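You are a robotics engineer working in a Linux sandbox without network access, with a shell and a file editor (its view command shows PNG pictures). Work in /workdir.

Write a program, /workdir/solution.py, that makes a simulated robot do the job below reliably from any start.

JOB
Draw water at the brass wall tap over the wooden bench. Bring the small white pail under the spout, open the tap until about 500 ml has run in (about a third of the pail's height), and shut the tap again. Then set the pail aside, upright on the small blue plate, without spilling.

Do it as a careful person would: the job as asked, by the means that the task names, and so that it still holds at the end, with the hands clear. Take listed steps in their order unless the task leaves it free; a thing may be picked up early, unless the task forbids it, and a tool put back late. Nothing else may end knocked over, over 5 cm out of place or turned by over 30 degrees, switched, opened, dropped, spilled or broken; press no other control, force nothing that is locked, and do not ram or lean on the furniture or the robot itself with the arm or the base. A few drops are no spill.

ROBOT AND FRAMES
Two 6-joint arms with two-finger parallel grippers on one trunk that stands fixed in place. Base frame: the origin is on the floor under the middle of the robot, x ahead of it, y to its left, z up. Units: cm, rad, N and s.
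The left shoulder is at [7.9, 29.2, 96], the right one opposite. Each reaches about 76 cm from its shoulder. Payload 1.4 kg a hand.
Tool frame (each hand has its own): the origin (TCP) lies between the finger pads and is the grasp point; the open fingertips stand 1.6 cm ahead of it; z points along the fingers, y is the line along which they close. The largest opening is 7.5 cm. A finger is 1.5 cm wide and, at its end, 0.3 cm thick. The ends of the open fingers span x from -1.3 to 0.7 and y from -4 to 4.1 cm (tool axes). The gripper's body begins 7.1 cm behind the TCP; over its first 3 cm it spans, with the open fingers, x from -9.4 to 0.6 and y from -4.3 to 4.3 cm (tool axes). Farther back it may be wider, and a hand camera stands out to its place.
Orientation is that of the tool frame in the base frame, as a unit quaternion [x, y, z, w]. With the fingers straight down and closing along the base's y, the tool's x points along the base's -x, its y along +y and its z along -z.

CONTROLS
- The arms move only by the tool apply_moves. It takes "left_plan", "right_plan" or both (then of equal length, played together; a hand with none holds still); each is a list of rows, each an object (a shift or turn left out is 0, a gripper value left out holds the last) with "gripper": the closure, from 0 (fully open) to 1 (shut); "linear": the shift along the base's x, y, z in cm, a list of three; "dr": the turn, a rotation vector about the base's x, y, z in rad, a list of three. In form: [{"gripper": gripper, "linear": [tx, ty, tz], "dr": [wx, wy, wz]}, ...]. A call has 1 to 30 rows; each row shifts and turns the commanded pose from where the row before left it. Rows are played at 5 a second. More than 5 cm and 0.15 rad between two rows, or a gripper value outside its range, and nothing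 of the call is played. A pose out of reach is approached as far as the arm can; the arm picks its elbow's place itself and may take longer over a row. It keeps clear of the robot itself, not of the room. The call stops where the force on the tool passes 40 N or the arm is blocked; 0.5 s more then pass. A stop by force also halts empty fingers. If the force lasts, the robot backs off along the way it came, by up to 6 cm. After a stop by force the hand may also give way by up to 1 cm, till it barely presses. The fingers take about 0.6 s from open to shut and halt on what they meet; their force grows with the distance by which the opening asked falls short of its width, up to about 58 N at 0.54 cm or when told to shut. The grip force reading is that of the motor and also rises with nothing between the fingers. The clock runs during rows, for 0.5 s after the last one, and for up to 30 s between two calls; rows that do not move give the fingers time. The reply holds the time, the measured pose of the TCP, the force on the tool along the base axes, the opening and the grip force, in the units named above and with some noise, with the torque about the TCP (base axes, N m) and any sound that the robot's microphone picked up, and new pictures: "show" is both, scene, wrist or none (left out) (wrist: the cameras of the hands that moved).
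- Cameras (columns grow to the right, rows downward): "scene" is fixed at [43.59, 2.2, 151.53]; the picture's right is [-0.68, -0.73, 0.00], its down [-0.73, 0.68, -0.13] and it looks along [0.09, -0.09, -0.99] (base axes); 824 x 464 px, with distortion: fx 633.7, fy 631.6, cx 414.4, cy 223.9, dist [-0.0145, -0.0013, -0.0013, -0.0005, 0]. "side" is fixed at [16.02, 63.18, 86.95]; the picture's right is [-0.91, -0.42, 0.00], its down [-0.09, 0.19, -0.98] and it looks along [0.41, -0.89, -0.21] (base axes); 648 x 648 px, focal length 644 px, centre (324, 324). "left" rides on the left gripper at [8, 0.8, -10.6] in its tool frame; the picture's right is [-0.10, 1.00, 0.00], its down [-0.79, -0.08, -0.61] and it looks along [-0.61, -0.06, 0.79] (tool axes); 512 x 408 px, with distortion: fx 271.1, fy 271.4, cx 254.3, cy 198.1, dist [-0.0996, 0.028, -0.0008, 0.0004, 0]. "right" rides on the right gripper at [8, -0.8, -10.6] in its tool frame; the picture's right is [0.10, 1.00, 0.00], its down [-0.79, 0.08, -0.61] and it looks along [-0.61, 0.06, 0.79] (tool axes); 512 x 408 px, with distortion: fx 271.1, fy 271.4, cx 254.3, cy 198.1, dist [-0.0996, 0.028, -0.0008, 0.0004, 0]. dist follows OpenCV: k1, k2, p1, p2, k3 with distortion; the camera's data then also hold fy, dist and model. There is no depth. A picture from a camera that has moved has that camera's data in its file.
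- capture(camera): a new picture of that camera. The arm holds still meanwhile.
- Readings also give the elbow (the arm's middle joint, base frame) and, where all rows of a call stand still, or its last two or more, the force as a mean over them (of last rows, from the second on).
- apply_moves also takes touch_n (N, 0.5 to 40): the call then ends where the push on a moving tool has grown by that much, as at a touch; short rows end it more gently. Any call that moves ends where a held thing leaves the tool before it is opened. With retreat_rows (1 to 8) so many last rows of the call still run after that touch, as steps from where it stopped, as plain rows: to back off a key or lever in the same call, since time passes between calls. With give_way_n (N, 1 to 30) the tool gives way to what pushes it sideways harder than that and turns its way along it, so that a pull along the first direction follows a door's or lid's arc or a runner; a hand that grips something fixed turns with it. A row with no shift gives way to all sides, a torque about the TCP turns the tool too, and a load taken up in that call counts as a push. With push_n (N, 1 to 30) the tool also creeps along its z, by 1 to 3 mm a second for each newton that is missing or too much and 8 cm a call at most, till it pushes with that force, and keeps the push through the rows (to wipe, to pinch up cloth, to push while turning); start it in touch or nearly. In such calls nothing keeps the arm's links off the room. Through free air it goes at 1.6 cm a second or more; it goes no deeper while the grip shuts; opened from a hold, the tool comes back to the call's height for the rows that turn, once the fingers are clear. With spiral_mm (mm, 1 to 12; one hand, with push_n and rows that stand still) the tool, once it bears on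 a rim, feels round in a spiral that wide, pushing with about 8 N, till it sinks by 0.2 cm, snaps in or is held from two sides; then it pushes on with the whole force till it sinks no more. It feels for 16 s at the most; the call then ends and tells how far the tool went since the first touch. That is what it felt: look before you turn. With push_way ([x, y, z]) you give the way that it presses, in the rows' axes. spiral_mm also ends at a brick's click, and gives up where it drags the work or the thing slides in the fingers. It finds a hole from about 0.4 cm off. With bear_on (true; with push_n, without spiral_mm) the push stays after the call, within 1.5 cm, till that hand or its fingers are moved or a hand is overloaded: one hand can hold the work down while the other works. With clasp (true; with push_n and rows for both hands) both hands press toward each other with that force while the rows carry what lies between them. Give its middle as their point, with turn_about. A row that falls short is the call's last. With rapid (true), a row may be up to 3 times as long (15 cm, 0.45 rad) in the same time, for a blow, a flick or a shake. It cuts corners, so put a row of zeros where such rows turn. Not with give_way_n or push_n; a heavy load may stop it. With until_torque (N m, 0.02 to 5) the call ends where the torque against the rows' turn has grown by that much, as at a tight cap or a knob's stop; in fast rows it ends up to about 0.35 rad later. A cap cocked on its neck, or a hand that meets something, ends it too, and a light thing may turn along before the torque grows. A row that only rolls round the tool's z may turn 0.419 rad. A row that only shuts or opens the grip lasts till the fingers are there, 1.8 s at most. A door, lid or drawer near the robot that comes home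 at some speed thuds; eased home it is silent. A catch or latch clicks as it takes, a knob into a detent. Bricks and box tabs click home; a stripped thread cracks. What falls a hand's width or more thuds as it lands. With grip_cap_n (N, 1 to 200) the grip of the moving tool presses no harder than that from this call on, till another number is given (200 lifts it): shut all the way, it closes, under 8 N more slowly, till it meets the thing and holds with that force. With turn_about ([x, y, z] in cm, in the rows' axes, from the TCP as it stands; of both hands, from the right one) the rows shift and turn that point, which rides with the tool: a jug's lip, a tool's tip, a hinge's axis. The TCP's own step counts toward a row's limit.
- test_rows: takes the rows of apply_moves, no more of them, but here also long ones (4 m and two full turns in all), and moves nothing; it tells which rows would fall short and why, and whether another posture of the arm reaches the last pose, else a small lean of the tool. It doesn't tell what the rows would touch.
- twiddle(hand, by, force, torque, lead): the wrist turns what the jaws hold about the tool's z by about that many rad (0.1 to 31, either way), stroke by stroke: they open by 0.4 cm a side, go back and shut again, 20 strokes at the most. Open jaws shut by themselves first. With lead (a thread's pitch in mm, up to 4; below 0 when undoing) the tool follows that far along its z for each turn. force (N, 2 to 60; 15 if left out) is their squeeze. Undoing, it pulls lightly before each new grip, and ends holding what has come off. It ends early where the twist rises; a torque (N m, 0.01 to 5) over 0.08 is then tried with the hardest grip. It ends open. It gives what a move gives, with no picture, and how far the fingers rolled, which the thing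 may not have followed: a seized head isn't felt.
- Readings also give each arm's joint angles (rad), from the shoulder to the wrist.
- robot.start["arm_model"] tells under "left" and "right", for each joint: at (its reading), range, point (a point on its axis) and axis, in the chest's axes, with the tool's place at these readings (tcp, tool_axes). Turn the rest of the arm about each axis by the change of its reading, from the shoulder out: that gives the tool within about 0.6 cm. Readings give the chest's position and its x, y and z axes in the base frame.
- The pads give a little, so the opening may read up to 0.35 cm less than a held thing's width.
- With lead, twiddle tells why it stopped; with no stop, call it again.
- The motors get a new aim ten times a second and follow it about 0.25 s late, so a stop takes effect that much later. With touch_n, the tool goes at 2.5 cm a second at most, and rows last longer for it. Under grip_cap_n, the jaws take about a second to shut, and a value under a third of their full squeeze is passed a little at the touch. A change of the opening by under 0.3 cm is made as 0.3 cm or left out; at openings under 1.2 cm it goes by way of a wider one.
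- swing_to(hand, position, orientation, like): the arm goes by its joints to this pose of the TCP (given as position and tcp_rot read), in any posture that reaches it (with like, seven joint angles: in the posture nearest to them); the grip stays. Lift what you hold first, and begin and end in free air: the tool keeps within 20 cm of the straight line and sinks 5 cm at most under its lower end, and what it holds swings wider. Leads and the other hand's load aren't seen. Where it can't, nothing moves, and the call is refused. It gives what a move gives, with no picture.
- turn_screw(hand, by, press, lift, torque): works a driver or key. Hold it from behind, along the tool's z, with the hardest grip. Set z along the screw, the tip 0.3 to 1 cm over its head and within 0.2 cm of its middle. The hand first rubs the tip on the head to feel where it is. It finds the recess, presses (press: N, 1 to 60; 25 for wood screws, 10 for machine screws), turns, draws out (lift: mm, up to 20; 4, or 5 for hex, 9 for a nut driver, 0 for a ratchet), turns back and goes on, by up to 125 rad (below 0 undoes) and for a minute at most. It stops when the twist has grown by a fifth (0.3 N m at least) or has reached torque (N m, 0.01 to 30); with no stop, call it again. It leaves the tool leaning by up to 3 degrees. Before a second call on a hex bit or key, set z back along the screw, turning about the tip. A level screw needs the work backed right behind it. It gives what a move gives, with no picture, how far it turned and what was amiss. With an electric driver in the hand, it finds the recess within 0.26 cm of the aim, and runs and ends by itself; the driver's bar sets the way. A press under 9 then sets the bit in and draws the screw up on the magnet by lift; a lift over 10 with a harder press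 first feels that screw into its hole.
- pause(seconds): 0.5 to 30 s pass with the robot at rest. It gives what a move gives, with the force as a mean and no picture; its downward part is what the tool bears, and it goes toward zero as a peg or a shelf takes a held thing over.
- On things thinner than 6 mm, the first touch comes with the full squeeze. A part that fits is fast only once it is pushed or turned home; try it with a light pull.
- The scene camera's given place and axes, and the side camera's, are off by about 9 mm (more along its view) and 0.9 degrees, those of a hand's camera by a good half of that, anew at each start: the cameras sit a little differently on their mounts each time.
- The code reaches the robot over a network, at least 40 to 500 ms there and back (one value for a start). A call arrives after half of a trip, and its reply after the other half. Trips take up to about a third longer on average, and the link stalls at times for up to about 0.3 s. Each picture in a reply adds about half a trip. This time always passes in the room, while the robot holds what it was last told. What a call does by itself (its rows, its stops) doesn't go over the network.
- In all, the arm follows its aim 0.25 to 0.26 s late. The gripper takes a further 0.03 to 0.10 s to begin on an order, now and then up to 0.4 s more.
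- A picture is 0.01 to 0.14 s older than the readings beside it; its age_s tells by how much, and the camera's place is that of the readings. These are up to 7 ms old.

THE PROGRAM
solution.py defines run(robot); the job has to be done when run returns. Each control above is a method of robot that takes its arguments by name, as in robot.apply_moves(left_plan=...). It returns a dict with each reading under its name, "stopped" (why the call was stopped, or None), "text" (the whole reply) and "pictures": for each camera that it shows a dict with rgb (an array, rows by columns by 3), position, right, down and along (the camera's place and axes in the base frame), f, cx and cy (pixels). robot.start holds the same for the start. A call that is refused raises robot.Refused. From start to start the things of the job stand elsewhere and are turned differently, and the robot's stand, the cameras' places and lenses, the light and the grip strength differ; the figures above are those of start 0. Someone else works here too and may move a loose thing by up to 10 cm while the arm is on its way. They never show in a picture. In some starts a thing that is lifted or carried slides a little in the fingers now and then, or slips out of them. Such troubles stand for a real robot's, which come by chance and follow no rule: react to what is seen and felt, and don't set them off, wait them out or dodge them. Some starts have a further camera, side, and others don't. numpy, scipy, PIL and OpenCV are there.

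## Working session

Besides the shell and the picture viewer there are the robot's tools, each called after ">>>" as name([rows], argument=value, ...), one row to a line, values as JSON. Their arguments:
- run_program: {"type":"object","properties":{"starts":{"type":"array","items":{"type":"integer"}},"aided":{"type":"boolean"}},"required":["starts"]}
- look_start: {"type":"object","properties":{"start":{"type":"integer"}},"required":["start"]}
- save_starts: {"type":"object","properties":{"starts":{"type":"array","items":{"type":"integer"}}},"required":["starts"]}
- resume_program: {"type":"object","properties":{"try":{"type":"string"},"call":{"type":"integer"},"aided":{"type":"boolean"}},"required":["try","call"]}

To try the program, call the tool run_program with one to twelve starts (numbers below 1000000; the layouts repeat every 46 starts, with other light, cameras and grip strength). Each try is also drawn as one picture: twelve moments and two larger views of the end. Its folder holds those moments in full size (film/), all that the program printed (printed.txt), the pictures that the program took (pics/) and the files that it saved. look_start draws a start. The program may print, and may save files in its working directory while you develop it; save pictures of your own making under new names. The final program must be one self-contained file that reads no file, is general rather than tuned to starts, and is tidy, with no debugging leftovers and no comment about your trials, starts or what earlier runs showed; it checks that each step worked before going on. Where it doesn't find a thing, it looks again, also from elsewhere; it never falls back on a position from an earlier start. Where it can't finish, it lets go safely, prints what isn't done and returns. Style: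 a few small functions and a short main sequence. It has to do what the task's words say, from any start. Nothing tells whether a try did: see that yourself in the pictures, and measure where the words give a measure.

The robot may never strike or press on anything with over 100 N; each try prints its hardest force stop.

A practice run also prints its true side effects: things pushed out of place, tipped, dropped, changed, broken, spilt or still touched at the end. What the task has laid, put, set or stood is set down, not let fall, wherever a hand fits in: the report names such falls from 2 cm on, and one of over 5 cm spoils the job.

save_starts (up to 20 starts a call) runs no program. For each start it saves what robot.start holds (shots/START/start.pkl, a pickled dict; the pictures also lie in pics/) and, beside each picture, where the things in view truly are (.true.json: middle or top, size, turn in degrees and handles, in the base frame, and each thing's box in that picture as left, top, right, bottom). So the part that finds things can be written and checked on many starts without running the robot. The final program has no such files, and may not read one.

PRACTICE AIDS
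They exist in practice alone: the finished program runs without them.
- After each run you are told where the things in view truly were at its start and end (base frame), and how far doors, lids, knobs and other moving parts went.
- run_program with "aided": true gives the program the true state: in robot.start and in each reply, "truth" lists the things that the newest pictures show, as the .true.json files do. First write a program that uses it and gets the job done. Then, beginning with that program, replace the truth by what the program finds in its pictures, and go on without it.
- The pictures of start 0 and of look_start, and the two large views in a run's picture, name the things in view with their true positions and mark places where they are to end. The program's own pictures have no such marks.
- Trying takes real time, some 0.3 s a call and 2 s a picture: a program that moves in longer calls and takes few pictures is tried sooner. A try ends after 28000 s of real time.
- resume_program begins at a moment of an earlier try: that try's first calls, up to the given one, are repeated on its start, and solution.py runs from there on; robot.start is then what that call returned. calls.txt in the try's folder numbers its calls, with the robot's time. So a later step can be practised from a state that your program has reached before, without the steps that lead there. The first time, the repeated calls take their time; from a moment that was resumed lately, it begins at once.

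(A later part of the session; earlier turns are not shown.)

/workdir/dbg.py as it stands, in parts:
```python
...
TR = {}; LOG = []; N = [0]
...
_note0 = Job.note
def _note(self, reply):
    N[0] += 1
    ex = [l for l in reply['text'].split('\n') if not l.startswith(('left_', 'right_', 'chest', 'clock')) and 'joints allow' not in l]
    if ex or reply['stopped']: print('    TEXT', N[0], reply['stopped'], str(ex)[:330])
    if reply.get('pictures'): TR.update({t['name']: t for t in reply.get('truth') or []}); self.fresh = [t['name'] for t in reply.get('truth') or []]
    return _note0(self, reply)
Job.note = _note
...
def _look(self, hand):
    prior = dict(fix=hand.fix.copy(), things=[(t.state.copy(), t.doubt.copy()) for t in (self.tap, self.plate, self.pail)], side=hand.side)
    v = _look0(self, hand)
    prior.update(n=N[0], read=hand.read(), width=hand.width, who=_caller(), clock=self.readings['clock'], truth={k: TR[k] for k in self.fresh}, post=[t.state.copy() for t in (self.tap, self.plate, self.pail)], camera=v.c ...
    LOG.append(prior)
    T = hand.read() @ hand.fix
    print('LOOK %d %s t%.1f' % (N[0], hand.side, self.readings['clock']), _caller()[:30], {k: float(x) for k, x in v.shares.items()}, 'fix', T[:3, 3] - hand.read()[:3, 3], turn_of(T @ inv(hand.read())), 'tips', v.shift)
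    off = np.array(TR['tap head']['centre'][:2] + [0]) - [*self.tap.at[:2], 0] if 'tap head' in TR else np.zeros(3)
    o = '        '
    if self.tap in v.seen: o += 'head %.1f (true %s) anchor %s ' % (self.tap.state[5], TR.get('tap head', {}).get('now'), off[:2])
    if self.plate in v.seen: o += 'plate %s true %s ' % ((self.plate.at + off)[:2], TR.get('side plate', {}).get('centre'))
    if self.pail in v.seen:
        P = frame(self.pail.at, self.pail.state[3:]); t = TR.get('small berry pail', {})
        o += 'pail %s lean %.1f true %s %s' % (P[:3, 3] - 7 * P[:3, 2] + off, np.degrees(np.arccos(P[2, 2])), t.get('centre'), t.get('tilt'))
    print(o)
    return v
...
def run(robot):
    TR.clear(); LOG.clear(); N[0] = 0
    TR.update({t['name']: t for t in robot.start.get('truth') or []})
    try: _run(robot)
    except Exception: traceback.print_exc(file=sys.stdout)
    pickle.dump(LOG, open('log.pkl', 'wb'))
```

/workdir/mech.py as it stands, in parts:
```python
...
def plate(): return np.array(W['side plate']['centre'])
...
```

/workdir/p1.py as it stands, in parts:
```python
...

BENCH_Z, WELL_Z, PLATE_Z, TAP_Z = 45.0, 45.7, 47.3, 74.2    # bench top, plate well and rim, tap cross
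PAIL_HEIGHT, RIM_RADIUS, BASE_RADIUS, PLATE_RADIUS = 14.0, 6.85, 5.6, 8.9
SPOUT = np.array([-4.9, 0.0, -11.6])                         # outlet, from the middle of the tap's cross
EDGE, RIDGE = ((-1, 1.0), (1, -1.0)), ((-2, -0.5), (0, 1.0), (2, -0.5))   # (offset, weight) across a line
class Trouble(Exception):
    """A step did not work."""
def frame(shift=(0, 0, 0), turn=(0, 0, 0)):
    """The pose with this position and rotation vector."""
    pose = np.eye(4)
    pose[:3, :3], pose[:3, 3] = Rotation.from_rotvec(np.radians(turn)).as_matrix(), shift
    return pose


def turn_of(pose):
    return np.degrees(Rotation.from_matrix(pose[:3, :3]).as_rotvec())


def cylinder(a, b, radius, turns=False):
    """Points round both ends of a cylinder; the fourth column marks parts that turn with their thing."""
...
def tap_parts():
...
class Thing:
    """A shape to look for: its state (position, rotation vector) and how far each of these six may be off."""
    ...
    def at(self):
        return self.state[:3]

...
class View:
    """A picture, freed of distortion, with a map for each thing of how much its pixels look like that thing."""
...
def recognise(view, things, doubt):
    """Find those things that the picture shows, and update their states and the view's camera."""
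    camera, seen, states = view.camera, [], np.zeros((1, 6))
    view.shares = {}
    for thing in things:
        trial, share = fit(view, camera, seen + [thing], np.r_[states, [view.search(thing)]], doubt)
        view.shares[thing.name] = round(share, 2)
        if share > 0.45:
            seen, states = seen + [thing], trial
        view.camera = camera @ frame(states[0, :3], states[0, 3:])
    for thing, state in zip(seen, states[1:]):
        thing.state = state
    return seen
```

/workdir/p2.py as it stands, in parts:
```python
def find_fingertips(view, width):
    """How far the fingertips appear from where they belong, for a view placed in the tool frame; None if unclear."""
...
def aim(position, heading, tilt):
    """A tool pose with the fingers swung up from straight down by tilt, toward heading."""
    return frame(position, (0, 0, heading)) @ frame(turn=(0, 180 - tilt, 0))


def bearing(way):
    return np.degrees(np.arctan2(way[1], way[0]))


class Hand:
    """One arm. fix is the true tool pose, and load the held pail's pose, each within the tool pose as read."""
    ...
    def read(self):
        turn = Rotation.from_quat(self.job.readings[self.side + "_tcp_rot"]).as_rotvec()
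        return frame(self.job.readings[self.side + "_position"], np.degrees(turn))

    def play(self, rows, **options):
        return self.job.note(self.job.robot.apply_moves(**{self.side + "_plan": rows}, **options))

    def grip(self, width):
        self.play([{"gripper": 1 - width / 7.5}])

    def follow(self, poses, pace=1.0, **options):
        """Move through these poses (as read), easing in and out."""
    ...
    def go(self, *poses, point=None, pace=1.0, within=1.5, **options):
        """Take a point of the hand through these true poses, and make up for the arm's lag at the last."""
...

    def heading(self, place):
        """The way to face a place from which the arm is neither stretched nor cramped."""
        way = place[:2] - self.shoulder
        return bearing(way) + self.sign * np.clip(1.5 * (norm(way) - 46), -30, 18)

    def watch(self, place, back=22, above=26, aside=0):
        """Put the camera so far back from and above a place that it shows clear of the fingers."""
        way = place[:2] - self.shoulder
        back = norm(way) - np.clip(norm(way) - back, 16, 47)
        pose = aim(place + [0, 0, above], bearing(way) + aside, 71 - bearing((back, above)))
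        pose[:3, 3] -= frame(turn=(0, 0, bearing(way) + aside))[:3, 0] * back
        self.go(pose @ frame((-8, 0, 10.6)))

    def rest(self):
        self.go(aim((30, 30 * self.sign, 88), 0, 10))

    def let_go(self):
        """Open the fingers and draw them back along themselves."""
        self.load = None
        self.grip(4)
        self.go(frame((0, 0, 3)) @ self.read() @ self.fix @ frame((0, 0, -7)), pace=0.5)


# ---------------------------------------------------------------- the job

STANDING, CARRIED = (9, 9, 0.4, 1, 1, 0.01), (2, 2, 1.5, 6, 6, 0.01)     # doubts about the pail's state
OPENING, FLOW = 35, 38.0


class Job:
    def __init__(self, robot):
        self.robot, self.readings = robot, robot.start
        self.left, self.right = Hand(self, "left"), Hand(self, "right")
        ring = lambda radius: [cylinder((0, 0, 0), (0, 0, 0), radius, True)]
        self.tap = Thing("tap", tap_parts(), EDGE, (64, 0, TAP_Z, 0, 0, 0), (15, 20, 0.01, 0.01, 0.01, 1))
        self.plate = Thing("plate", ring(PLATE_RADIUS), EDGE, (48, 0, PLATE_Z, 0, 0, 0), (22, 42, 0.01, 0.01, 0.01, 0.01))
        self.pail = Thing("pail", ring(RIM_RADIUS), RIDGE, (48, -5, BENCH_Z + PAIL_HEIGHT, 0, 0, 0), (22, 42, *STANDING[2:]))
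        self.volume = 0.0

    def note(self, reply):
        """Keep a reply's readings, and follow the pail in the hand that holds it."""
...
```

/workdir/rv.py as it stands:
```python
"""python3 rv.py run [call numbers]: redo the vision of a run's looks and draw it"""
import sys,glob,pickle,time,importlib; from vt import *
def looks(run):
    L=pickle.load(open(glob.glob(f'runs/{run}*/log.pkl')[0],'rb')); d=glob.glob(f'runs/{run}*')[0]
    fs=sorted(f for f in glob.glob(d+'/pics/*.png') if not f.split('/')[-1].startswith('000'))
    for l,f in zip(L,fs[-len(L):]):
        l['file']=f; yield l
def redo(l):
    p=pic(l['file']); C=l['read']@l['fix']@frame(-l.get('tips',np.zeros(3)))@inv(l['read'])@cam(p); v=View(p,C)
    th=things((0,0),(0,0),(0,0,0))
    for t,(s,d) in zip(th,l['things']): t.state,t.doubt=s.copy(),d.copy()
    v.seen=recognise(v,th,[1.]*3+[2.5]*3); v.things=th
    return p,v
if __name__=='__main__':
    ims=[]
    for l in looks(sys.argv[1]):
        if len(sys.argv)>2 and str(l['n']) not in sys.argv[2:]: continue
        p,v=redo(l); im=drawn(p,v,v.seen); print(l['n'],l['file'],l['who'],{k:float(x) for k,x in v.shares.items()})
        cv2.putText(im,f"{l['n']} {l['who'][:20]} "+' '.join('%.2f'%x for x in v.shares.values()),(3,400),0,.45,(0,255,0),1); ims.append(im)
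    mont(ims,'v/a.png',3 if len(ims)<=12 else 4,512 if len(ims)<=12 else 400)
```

```bash
cd /workdir && python3 - <<'E'
s=open('p1.py').read()
s=s.replace('''        if share > 0.45:''','''        if share > (0.3 if thing.name == "plate" else 0.45):''')
s=s.replace("BENCH_Z, WELL_Z, PLATE_Z, TAP_Z = 45.0, 45.7, 47.3, 74.2","BENCH_Z, WELL_Z, PLATE_Z, TAP_Z = 45.0, 45.8, 47.3, 74.2")
open('p1.py','w').write(s)
s=open('p2.py').read()
head=s[:s.index('    def heading(self, place):')]
tail='''    def heading(self, place):
        """The way to face a place from which the arm is neither stretched nor cramped."""
        way = place[:2] - self.shoulder
        return bearing(way) + self.sign * np.clip(1.5 * (norm(way) - 46), -30, 13)

    def watch(self, place, back, above, aside=0):
        """Put the camera so far back from and above a place that it shows clear of the fingers."""
        way = place[:2] - self.shoulder
        back = norm(way) - np.clip(norm(way) - back, 16, 42)
        pose = aim(place + [0, 0, above], bearing(way) + aside, 71 - bearing((back, above)))
        pose[:3, 3] -= frame(turn=(0, 0, bearing(way) + aside))[:3, 0] * back
        self.go(pose @ frame((-8, 0, 10.6)), within=2.5)

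    def rest(self):
        self.go(aim((30, 30 * self.sign, 88), 0, 10), within=3)

    def let_go(self):
        """Open the fingers and draw them back and up."""
        self.load = None
        self.grip(4)
        self.go(frame((0, 0, 4)) @ self.read() @ self.fix @ frame((0, 0, -6)), pace=0.5)
        self.grip(7.5)


# ---------------------------------------------------------------- the job

STANDING, CARRIED = (9, 9, 0.4, 1, 1, 0.01), (2, 2, 1.5, 6, 6, 0.01)     # doubts about the pail's state
OPENING, FLOW = 45, 30.0


class Job:
    def __init__(self, robot):
        self.robot, self.readings = robot, robot.start
        self.left, self.right = Hand(self, "left"), Hand(self, "right")
        ring = lambda radius: [cylinder((0, 0, 0), (0, 0, 0), radius, True)]
        self.tap = Thing("tap", tap_parts(), EDGE, (64, 0, TAP_Z, 0, 0, 0), (15, 20, 0.01, 0.01, 0.01, 1))
        self.plate = Thing("plate", ring(PLATE_RADIUS), EDGE, (48, 0, PLATE_Z, 0, 0, 0), (22, 42, 0.01, 0.01, 0.01, 0.01))
        self.pail = Thing("pail", ring(RIM_RADIUS), RIDGE, (48, -5, BENCH_Z + PAIL_HEIGHT, 0, 0, 0), (22, 42, *STANDING[2:]))
        self.volume = 0.0

    def note(self, reply):
        """Keep a reply's readings, and follow the pail in the hand that holds it."""
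        self.readings = reply
        for hand in (self.left, self.right):
            if hand.load is not None:
                pose = hand.read() @ hand.load
                self.pail.state, self.pail.doubt = np.r_[pose[:3, 3], turn_of(pose)], np.array(CARRIED)
                if hand.width < 0.15:
                    hand.load = None
                    raise Trouble("the pail slipped from the fingers")
        return reply

    def other(self, hand):
        return self.left if hand is self.right else self.right

    def look(self, hand):
        """Take a picture with this hand's camera and learn from it where the things and the hand are."""
        picture = hand.play([{"linear": [0, 0, 0]}], show="wrist")["pictures"][hand.side]
        axes = Rotation.from_matrix(np.transpose([picture["right"], picture["down"], picture["along"]]))
        mount = inv(hand.read()) @ frame(picture["position"], np.degrees(axes.as_rotvec()))
        view = View(picture, mount)
        shift = find_fingertips(view, hand.width) if hand.width > 3 else None
        view.shift = shift
        hand.tips += [] if shift is None else [shift]
        mount = frame(-np.median(hand.tips or [np.zeros(3)], axis=0)) @ mount
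        view.camera = hand.read() @ hand.fix @ mount
        view.seen = recognise(view, [self.tap, self.plate, self.pail], [1.0] * 3 + [2.5] * 3)
        hand.fix = inv(hand.read()) @ view.camera @ inv(mount)
        for thing in view.seen:
            thing.doubt[:2] = np.minimum(thing.doubt[:2], 0.01 if thing is self.tap else 9)
        holder = self.other(hand)
        if holder.load is not None:
            holder.load = inv(holder.read()) @ frame(self.pail.at, self.pail.state[3:])
        return view

    def see(self, hand, thing, back=26, above=23):
        """Look at a thing and toward the tap, from other places too if need be."""
        way = (self.tap.at - thing.at) * [1, 1, 0]
        for farther, aside in ((0, 0), (5, 20), (5, -20), (14, 0)):
            hand.watch(thing.at + 3 * way / norm(way), back + farther, above + farther, aside)
            view = self.look(hand)
            if thing in view.seen:
                return view
        raise Trouble(f"the {thing.name} was not found")

    def survey(self):
        self.left.rest()
        seen = set()
        for place in ((52, -10, 55), (55, 5, 60), (42, -25, 52), (42, 10, 50)):
            self.right.watch(np.array(place), 32, 40)
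            seen.update(self.look(self.right).seen)
            if len(seen) == 3:
                return
        raise Trouble("tap, plate and pail were not all found")

    def spout(self):
        return (self.tap.at + SPOUT)[:2]

    def carried(self, hand, place, lean_back=0):
        """The pail's pose when carried at this place: just clear of bench and plate, and ducking under the spout."""
        floor = np.interp(norm(place - self.plate.at[:2]), (0.5, 3, 17, 20), (WELL_Z, PLATE_Z, PLATE_Z, BENCH_Z))
        way = self.spout() - place
        duck = np.interp(floor, (WELL_Z, PLATE_Z), (0, 16)) * np.interp(norm(way), (3, 5.5, 9, 13), (0, 1, 1, 0))
        lean = duck * np.cross((0, 0, 1), (*way, 0)) / norm(way) - (0, lean_back, 0)
        slant = np.radians(norm(lean))
        height = floor + 1.5 + PAIL_HEIGHT * np.cos(slant) + BASE_RADIUS * np.sin(slant)
        return frame((*place, height), lean) @ frame(turn=(0, 0, hand.heading(place)))

    def hold(self, hand, *poses):
        """Move the pail through these poses, till the other hand's camera shows it at the last."""
        for _ in range(3):
            hand.go(*poses, point=hand.load, pace=0.35, within=0.6)
            view, poses = self.see(self.other(hand), self.pail), poses[-1:]
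            if norm(self.pail.at - poses[0][:3, 3]) < 0.9:
                break
        return view

    def carry(self, hand, place):
        if norm(place - self.pail.at[:2]) > 5:
            self.other(hand).rest()
        return self.hold(hand, *[self.carried(hand, step) for step in np.linspace(self.pail.at[:2], place, 25)])

    def take(self, hand):
        """Pinch the pail's wall on this hand's side, and lift."""
        self.other(hand).rest()
        hand.grip(6)
        for _ in range(4):
            before, heading = self.pail.at.copy(), hand.heading(self.pail.at)
            hand.go(frame(before, (0, 0, heading)) @ aim((-5, 4.5 * hand.sign, 6), 0, 33))
            if self.pail not in self.look(hand).seen:
                self.see(hand, self.pail)
            elif norm(self.pail.at - before) < 2.5:
                break
        else:
            raise Trouble("the pail was not found")
        pail = frame(self.pail.at, self.pail.state[3:]) @ frame(turn=(0, 0, heading))
        pinch = pail @ frame((2, 6.2 * hand.sign, -3.3), (-5.7 * hand.sign, 0, 0))
        hand.go(pinch @ aim((-3, 0, 6.8), 0, 54), within=0.8)
        hand.go(pinch @ aim((0, 0, 0), 0, 54), pace=0.4, within=0.5)
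        hand.grip(0)
        if not 0.2 < hand.width < 1.4:
            raise Trouble("the fingers missed the pail's rim")
        hand.load = inv(hand.read()) @ pail
        self.carry(hand, self.pail.at[:2])

    def set_down(self, hand, place, floor):
        """Stand the pail at a place, on a surface of this height, and let go of it."""
        for _ in range(3):
            self.carry(hand, place())
            if norm(self.pail.at[:2] - place()) < 0.7:
                break
        standing = frame((*place(), floor + PAIL_HEIGHT), (0, 0, hand.heading(place())))
        hand.follow([frame((0, 0, -1.0)) @ standing @ inv(hand.load)], pace=0.15)
        self.see(self.other(hand), self.pail)
        self.pail.state[3:], self.pail.doubt = 0, np.array(STANDING)
        hand.let_go()
        hand.rest()

    def free_spot(self):
        """The place on the bench nearest to the pail where either hand can pinch it."""
        x, y = np.meshgrid(self.tap.at[0] + np.arange(-25, -5), np.arange(-35, 25))
        spots = np.c_[x.ravel(), y.ravel()]
        away = lambda place: norm(spots - place[:2], axis=1)
        lack = np.max([away(self.left.shoulder) - 52, away(self.right.shoulder) - 56,
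                       18.5 - away(self.plate.at), 16 - away(self.spout()), 0 * x.ravel()], axis=0)
        return spots[np.argmin(30 * lack + away(self.pail.at))]

    def fetch(self):
        """Get the pail into the left hand; the right hand first passes it over if it stands too far off."""
        if norm(self.pail.at[:2] - self.left.shoulder) > 57 and norm(self.pail.at[:2] - self.spout()) > 8:
            self.take(self.right)
            spot = self.free_spot()
            self.set_down(self.right, lambda: spot, BENCH_Z)
        self.take(self.left)

    def before_spout(self, distance):
        heading = np.radians(self.left.heading(self.spout()) - 10)
        return self.spout() - distance * np.array([np.cos(heading), np.sin(heading)])

    def draw(self, seconds):
        """Take the tap's front rod, open the tap for so long and shut it."""
        hand = self.right
        hand.grip(4.5)
        for back, above in ((11, 3), (7, 1)):
            hand.go(aim(self.tap.at + (-back, 0, above), 0, 72), within=0.8)
            if self.tap not in self.look(hand).seen:
                raise Trouble("the tap was not seen between the fingers")
        hand.go(aim(self.tap.at + (-3.4, 0, 0.2), 0, 72), pace=0.4, within=0.25)
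        hand.grip(0)
        if not 0.6 < hand.width < 1.4:
            raise Trouble("the fingers missed the tap")
        axis = (hand.read() @ inv(hand.read() @ hand.fix) @ frame(self.tap.at))[:3, 3]
        swing = lambda angle: frame(axis, (0, 0, angle)) @ frame(-axis) @ shut
        shut = hand.read()
        try:
            hand.follow([swing(angle) for angle in np.linspace(0, OPENING, 6)[1:]])
            hand.play([{"linear": [0, 0, 0]}], show="wrist")
            self.note(self.robot.pause(seconds=seconds))
        finally:
            hand.follow([swing(angle) for angle in np.linspace(OPENING, 0, 6)[1:]] + [frame((0, 1.2, 0)) @ swing(-6)])
            hand.play([{"linear": [0, 0, 0]}], show="wrist")
        hand.follow([shut])
        hand.let_go()

    def fill(self):
        self.carry(self.left, self.before_spout(14))
        self.carry(self.left, self.before_spout(3))
        self.hold(self.left, self.carried(self.left, self.before_spout(3), 14))
        for seconds in (6, 6):
            self.draw(seconds)
            self.see(self.right, self.pail)
            self.hold(self.left, self.carried(self.left, self.before_spout(3), 14))

    def serve(self):
        if norm(self.plate.at[:2] - self.spout()) > 12:
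            self.carry(self.left, self.before_spout(12))
        self.see(self.right, self.plate, 30, 30)
        self.set_down(self.left, lambda: self.plate.at[:2], WELL_Z)
        self.see(self.right, self.pail)


def run(robot):
    job = Job(robot)
    job.survey()
    job.fetch()
    job.fill()
    job.serve()
'''
open('p2.py','w').write(head+tail)
s=open('dbg.py').read()
s=s.replace("""    return _note0(self, reply)""","""    if reply.get('pictures') and self.right.width < 2 and self.right.load is None and 'tap head' in self.fresh: print('    HEAD', N[0], reply['clock'], TR['tap head']['now'])
    if reply.get('pictures'): N[1] += 1
    return _note0(self, reply)""").replace("N = [0]","N = [0, 0]").replace("N[0] = 0","N[:] = [0, 0]").replace("prior.update(n=N[0],","prior.update(n=N[0], k=N[1],")
open('dbg.py','w').write(s)
s=open('rv.py').read()
s=s.replace("""    for l,f in zip(L,fs[-len(L):]):
        l['file']=f; yield l""","""    for l in L:
        l['file']=fs[l['k']-1]; yield l""")
open('rv.py','w').write(s)
E
cat p1.py p2.py dbg.py > solution.py; python3 -c "import solution"
```

```text
(no output)
```

>>> run_program(starts=[1,4], aided=true)

```text
start 1: the program ran to its end; ended at 89 s after 45 calls; force stops 0; side effects: small berry pail is still touched; picture: runs/013_start1/film.png
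truly, at the start (base frame, cm): small berry pail middle [42.1, -13.6, 52.0], turned -152.0 degrees; side plate middle [43.0, 21.5, 46.2], turned -26.0 degrees; shower flow control middle [58.9, -22.5, 104.0], turned to 0.0 degrees (shut 0.0, open 90.0); tap head middle [59.1, 0.0, 73.5], turned to 0.0 degrees (shut 0.0, open 85.0)
truly, at the end (base frame, cm): small berry pail middle [53.1, 1.1, 54.0], turned -97.0 degrees; side plate middle [42.6, 23.0, 46.2], turned -37.0 degrees; tap head middle [59.1, 0.0, 73.5], turned to 0.0 degrees (shut 0.0, open 85.0); dining bench middle [44.0, -5.8, 22.5], turned -90.0 degrees; shower flow control middle [58.9, -22.5, 104.0], turned to 0.0 degrees (shut 0.0, open 90.0)
truly, parts that move: shower flow control turns from 0 (shut) to 90 (open) degrees: 0 at the start, 0 to 0 on the way, 0 at the end; tap head turns from 0 (shut) to 85 (open) degrees: 0 at the start, 0 to 0 on the way, 0 at the end
34 r t65.4 watch<hold<carry to [35.14 -3.46 81.11] err [ 0.05 -0.04 -0.71] [-0.5  0.3  0.2] F [-0.5, -0.9, -1.6] M [0.01, -0.11, 0.02] w 7.5 el 2.142
LOOK 35 right t66.2 hold<carry<fill {'tap': 0.64, 'plate': 0.52, 'pail': 0.87} fix [ 0.78 -1.1  -0.15] [-3.68 -1.01  1.03] tips None
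        head -0.2 (true 0.0) anchor [-1.58  1.01] plate [43.36 22.93] true [42.6, 23.0, 46.2] pail [41.79  6.52 56.33] lean 0.3 true [41.5, 6.6, 55.9] 2
  36 r t70.0 rest<carry<fill to [ 30.19 -28.66  88.09] err [0.01 0.42 0.28] [ 0.1 -0.3  0.1] F [1.3, 1.6, -2.1] M [-0.02, -0.03, -0.08] w 7.5 el 2.267
  37 l t73.8 hold<carry<fill to [52.3   7.56 60.46] err [ 0.07 -0.06  0.53] [ 0.1 -0.3 -0.5] F [-2.1, 1.6, 2.1] M [0.06, -0.09, -0.1] w 0.19 el 1.78
  38 r t76.8 watch<hold<carry to [43.72 -6.06 78.88] err [-0.01 -0.28  0.45] [ 0.3 -0.3 -0.6] F [-1.6, -2.6, 1.7] M [-0.06, 0.04, -0.04] w 7.5 el 1.936
LOOK 39 right t77.7 hold<carry<fill {'tap': 0.87, 'plate': 0.7, 'pail': 0.79} fix [ 0.46 -1.    0.11] [-3.72 -0.21  0.85] tips None
        head 0.2 (true 0.0) anchor [-1.58  1.01] plate [43.08 22.87] true [42.6, 23.0, 46.2] pail [51.33  1.07 53.69] lean 0.9 true [51.1, 0.9, 53.6] 1
  40 l t81.0 hold<fill to [52.53  8.   61.44] err [ 0.08 -0.09 -0.23] [-0.4  0.9  0.4] F [1.4, -0.6, 1.0] M [0.07, 0.11, -0.03] w 0.19 el 1.829
  41 r t82.1 watch<hold<fill to [43.93 -6.3  78.85] err [0.02 0.02 0.08] [-0.  -0.2 -0.1] F [-4.2, -2.4, 0.8] M [-0.03, 0.02, -0.04] w 7.5 el 1.922
LOOK 42 right t82.9 hold<fill {'tap': 0.91, 'plate': 0.78, 'pail': 0.79} fix [ 0.45 -1.05  0.1 ] [-3.57 -0.32  1.03] tips None
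        head 0.2 (true 0.0) anchor [-1.58  1.01] plate [43.05 22.92] true [42.6, 23.0, 46.2] pail [53.1   0.66 54.86] lean 13.4 true [53.2, 1.1, 54.1] 12
  43 r grip 4.5 -> 4.5 0.0
  44 r t87.7 draw<fill to [49.87  0.12 77.23] err [ 0.04 -0.07 -0.08] [-0.5  0.5  0.5] F [-2.5, -3.4, 4.7] M [-0.07, 0.05, 0.05] w 4.5 el 1.984
LOOK 45 right t88.5 draw<fill {'tap': 0.45, 'plate': 0.0, 'pail': 0.09} fix [-0.17 -1.14 -0.02] [-3.1   1.53 -1.39] tips [-0.65 -0.92  0.27]
        
Traceback (most recent call last):
  File "solution.py", line 529, in run
    try: _run(robot)
         ~~~~^^^^^^^
  File "solution.py", line 477, in run
    job.fill()
    ~~~~~~~~^^
  File "solution.py", line 461, in fill
    self.draw(seconds)
    ~~~~~~~~~^^^^^^^^^
  File "solution.py", line 438, in draw
    raise Trouble("the tap was not seen between the fingers")
<run_path>.Trouble: the tap was not seen between the fingers

start 4: the program ran to its end; ended at 147 s after 72 calls; force stops 0; side effects: small berry pail is still touched; picture: runs/013_start4/film.png
truly, at the start (base frame, cm): small berry pail middle [58.1, -20.8, 52.0], turned -117.0 degrees; side plate middle [58.5, 7.9, 46.2], turned -180.0 degrees; shower flow control middle [68.9, -22.5, 104.0], turned to 0.0 degrees (shut 0.0, open 90.0); tap head middle [69.1, 0.0, 73.5], turned to 0.0 degrees (shut 0.0, open 85.0)
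truly, at the end (base frame, cm): small berry pail middle [63.1, 1.3, 56.3], turned -63.0 degrees; side plate middle [58.5, 7.9, 46.2], turned -180.0 degrees; tap head middle [69.1, 0.0, 73.5], turned to 0.0 degrees (shut 0.0, open 85.0); dining bench middle [54.0, -9.5, 22.5], turned -90.0 degrees; shower flow control middle [68.9, -22.5, 104.0], turned to 0.0 degrees (shut 0.0, open 90.0)
truly, parts that move: shower flow control turns from 0 (shut) to 90 (open) degrees: 0 at the start, 0 to 0 on the way, 0 at the end; tap head turns from 0 (shut) to 85 (open) degrees: 0 at the start, 0 to 0 on the way, 0 at the end
[-5.6, -3.9, 1.7] M [0.08, -0.03, 0.03] w 4.48 el 1.337
    TEXT 65 None ['right hand out of reach, approached as far as the arm can: row 1 (row 1: the arm would meet the other arm; short by 0.6 cm and 0.017 rad)']
  65 r t137.9 draw<fill to [63.44  0.07 74.59] err [-0.94 -0.17  0.69] [ 1.7 -0.7  0.9] F [-4.9, -3.2, 1.9] M [0.05, -0.03, 0.04] w 4.48 el 1.337
    TEXT 66 None ['right hand out of reach, approached as far as the arm can: row 1 (row 1: the arm would meet the other arm; short by 0.6 cm and 0.017 rad)']
  66 r t138.8 draw<fill to [63.44  0.07 74.59] err [-0.93 -0.17  0.69] [ 1.7 -0.7  0.9] F [-4.5, -4.3, 2.3] M [0.1, -0.08, 0.01] w 4.48 el 1.337
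LOOK 67 right t139.7 draw<fill {'tap': 0.6, 'plate': 0.0, 'pail': 0.05} fix [-1.73  0.19  0.36] [ 6.87 -4.71 -1.27] tips [-0.72 -0.47 -0.14]
        head -0.6 (true 0.0) anchor [-0.45 -0.06] 
    TEXT 68 None ['right hand out of reach, approached as far as the arm can: row 2 (row 2: the arm would meet the other arm; short by 0.7 cm and 0.0 rad)']
  68 r t142.1 draw<fill to [67.86 -0.16 73.97] err [-5.35  0.07  1.3 ] [ 1.7 -2.2  0.8] F [-5.2, -3.3, 3.5] M [0.07, -0.03, 0.04] w 4.48 el 1.335
    TEXT 69 None ['right hand out of reach, approached as far as the arm can: row 1 (row 1: the arm would meet the other arm; short by 0.3 cm and 0.0 rad)']
  69 r t143.0 draw<fill to [67.86 -0.16 73.97] err [-5.34  0.07  1.3 ] [ 1.7 -2.2  0.8] F [-3.5, -3.2, 2.7] M [0.07, 0.02, 0.06] w 4.48 el 1.335
    TEXT 70 None ['right hand out of reach, approached as far as the arm can: row 2 (row 2: the arm would meet the other arm; short by 0.8 cm and 0.0 rad)']
  70 r t144.1 draw<fill to [67.86 -0.16 73.97] err [-5.34  0.07  1.3 ] [ 1.7 -2.2  0.8] F [-4.5, -2.8, 2.3] M [0.06, -0.02, 0.06] w 4.48 el 1.335
    TEXT 71 None ['right hand out of reach, approached as far as the arm can: row 2 (row 2: the arm would meet the other arm; short by 0.7 cm and 0.0 rad)']
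  71 r t145.2 draw<fill to [67.86 -0.16 73.97] err [-5.34  0.07  1.3 ] [ 1.7 -2.2  0.8] F [-3.0, -3.1, 2.3] M [0.07, -0.03, 0.01] w 4.48 el 1.335
  72 r grip 0 -> 0.0 37.7
Traceback (most recent call last):
  File "solution.py", line 529, in run
    try: _run(robot)
         ~~~~^^^^^^^
  File "solution.py", line 477, in run
    job.fill()
    ~~~~~~~~^^
  File "solution.py", line 461, in fill
    self.draw(seconds)
    ~~~~~~~~~^^^^^^^^^
  File "solution.py", line 442, in draw
    raise Trouble("the fingers missed the tap")
<run_path>.Trouble: the fingers missed the tap
```

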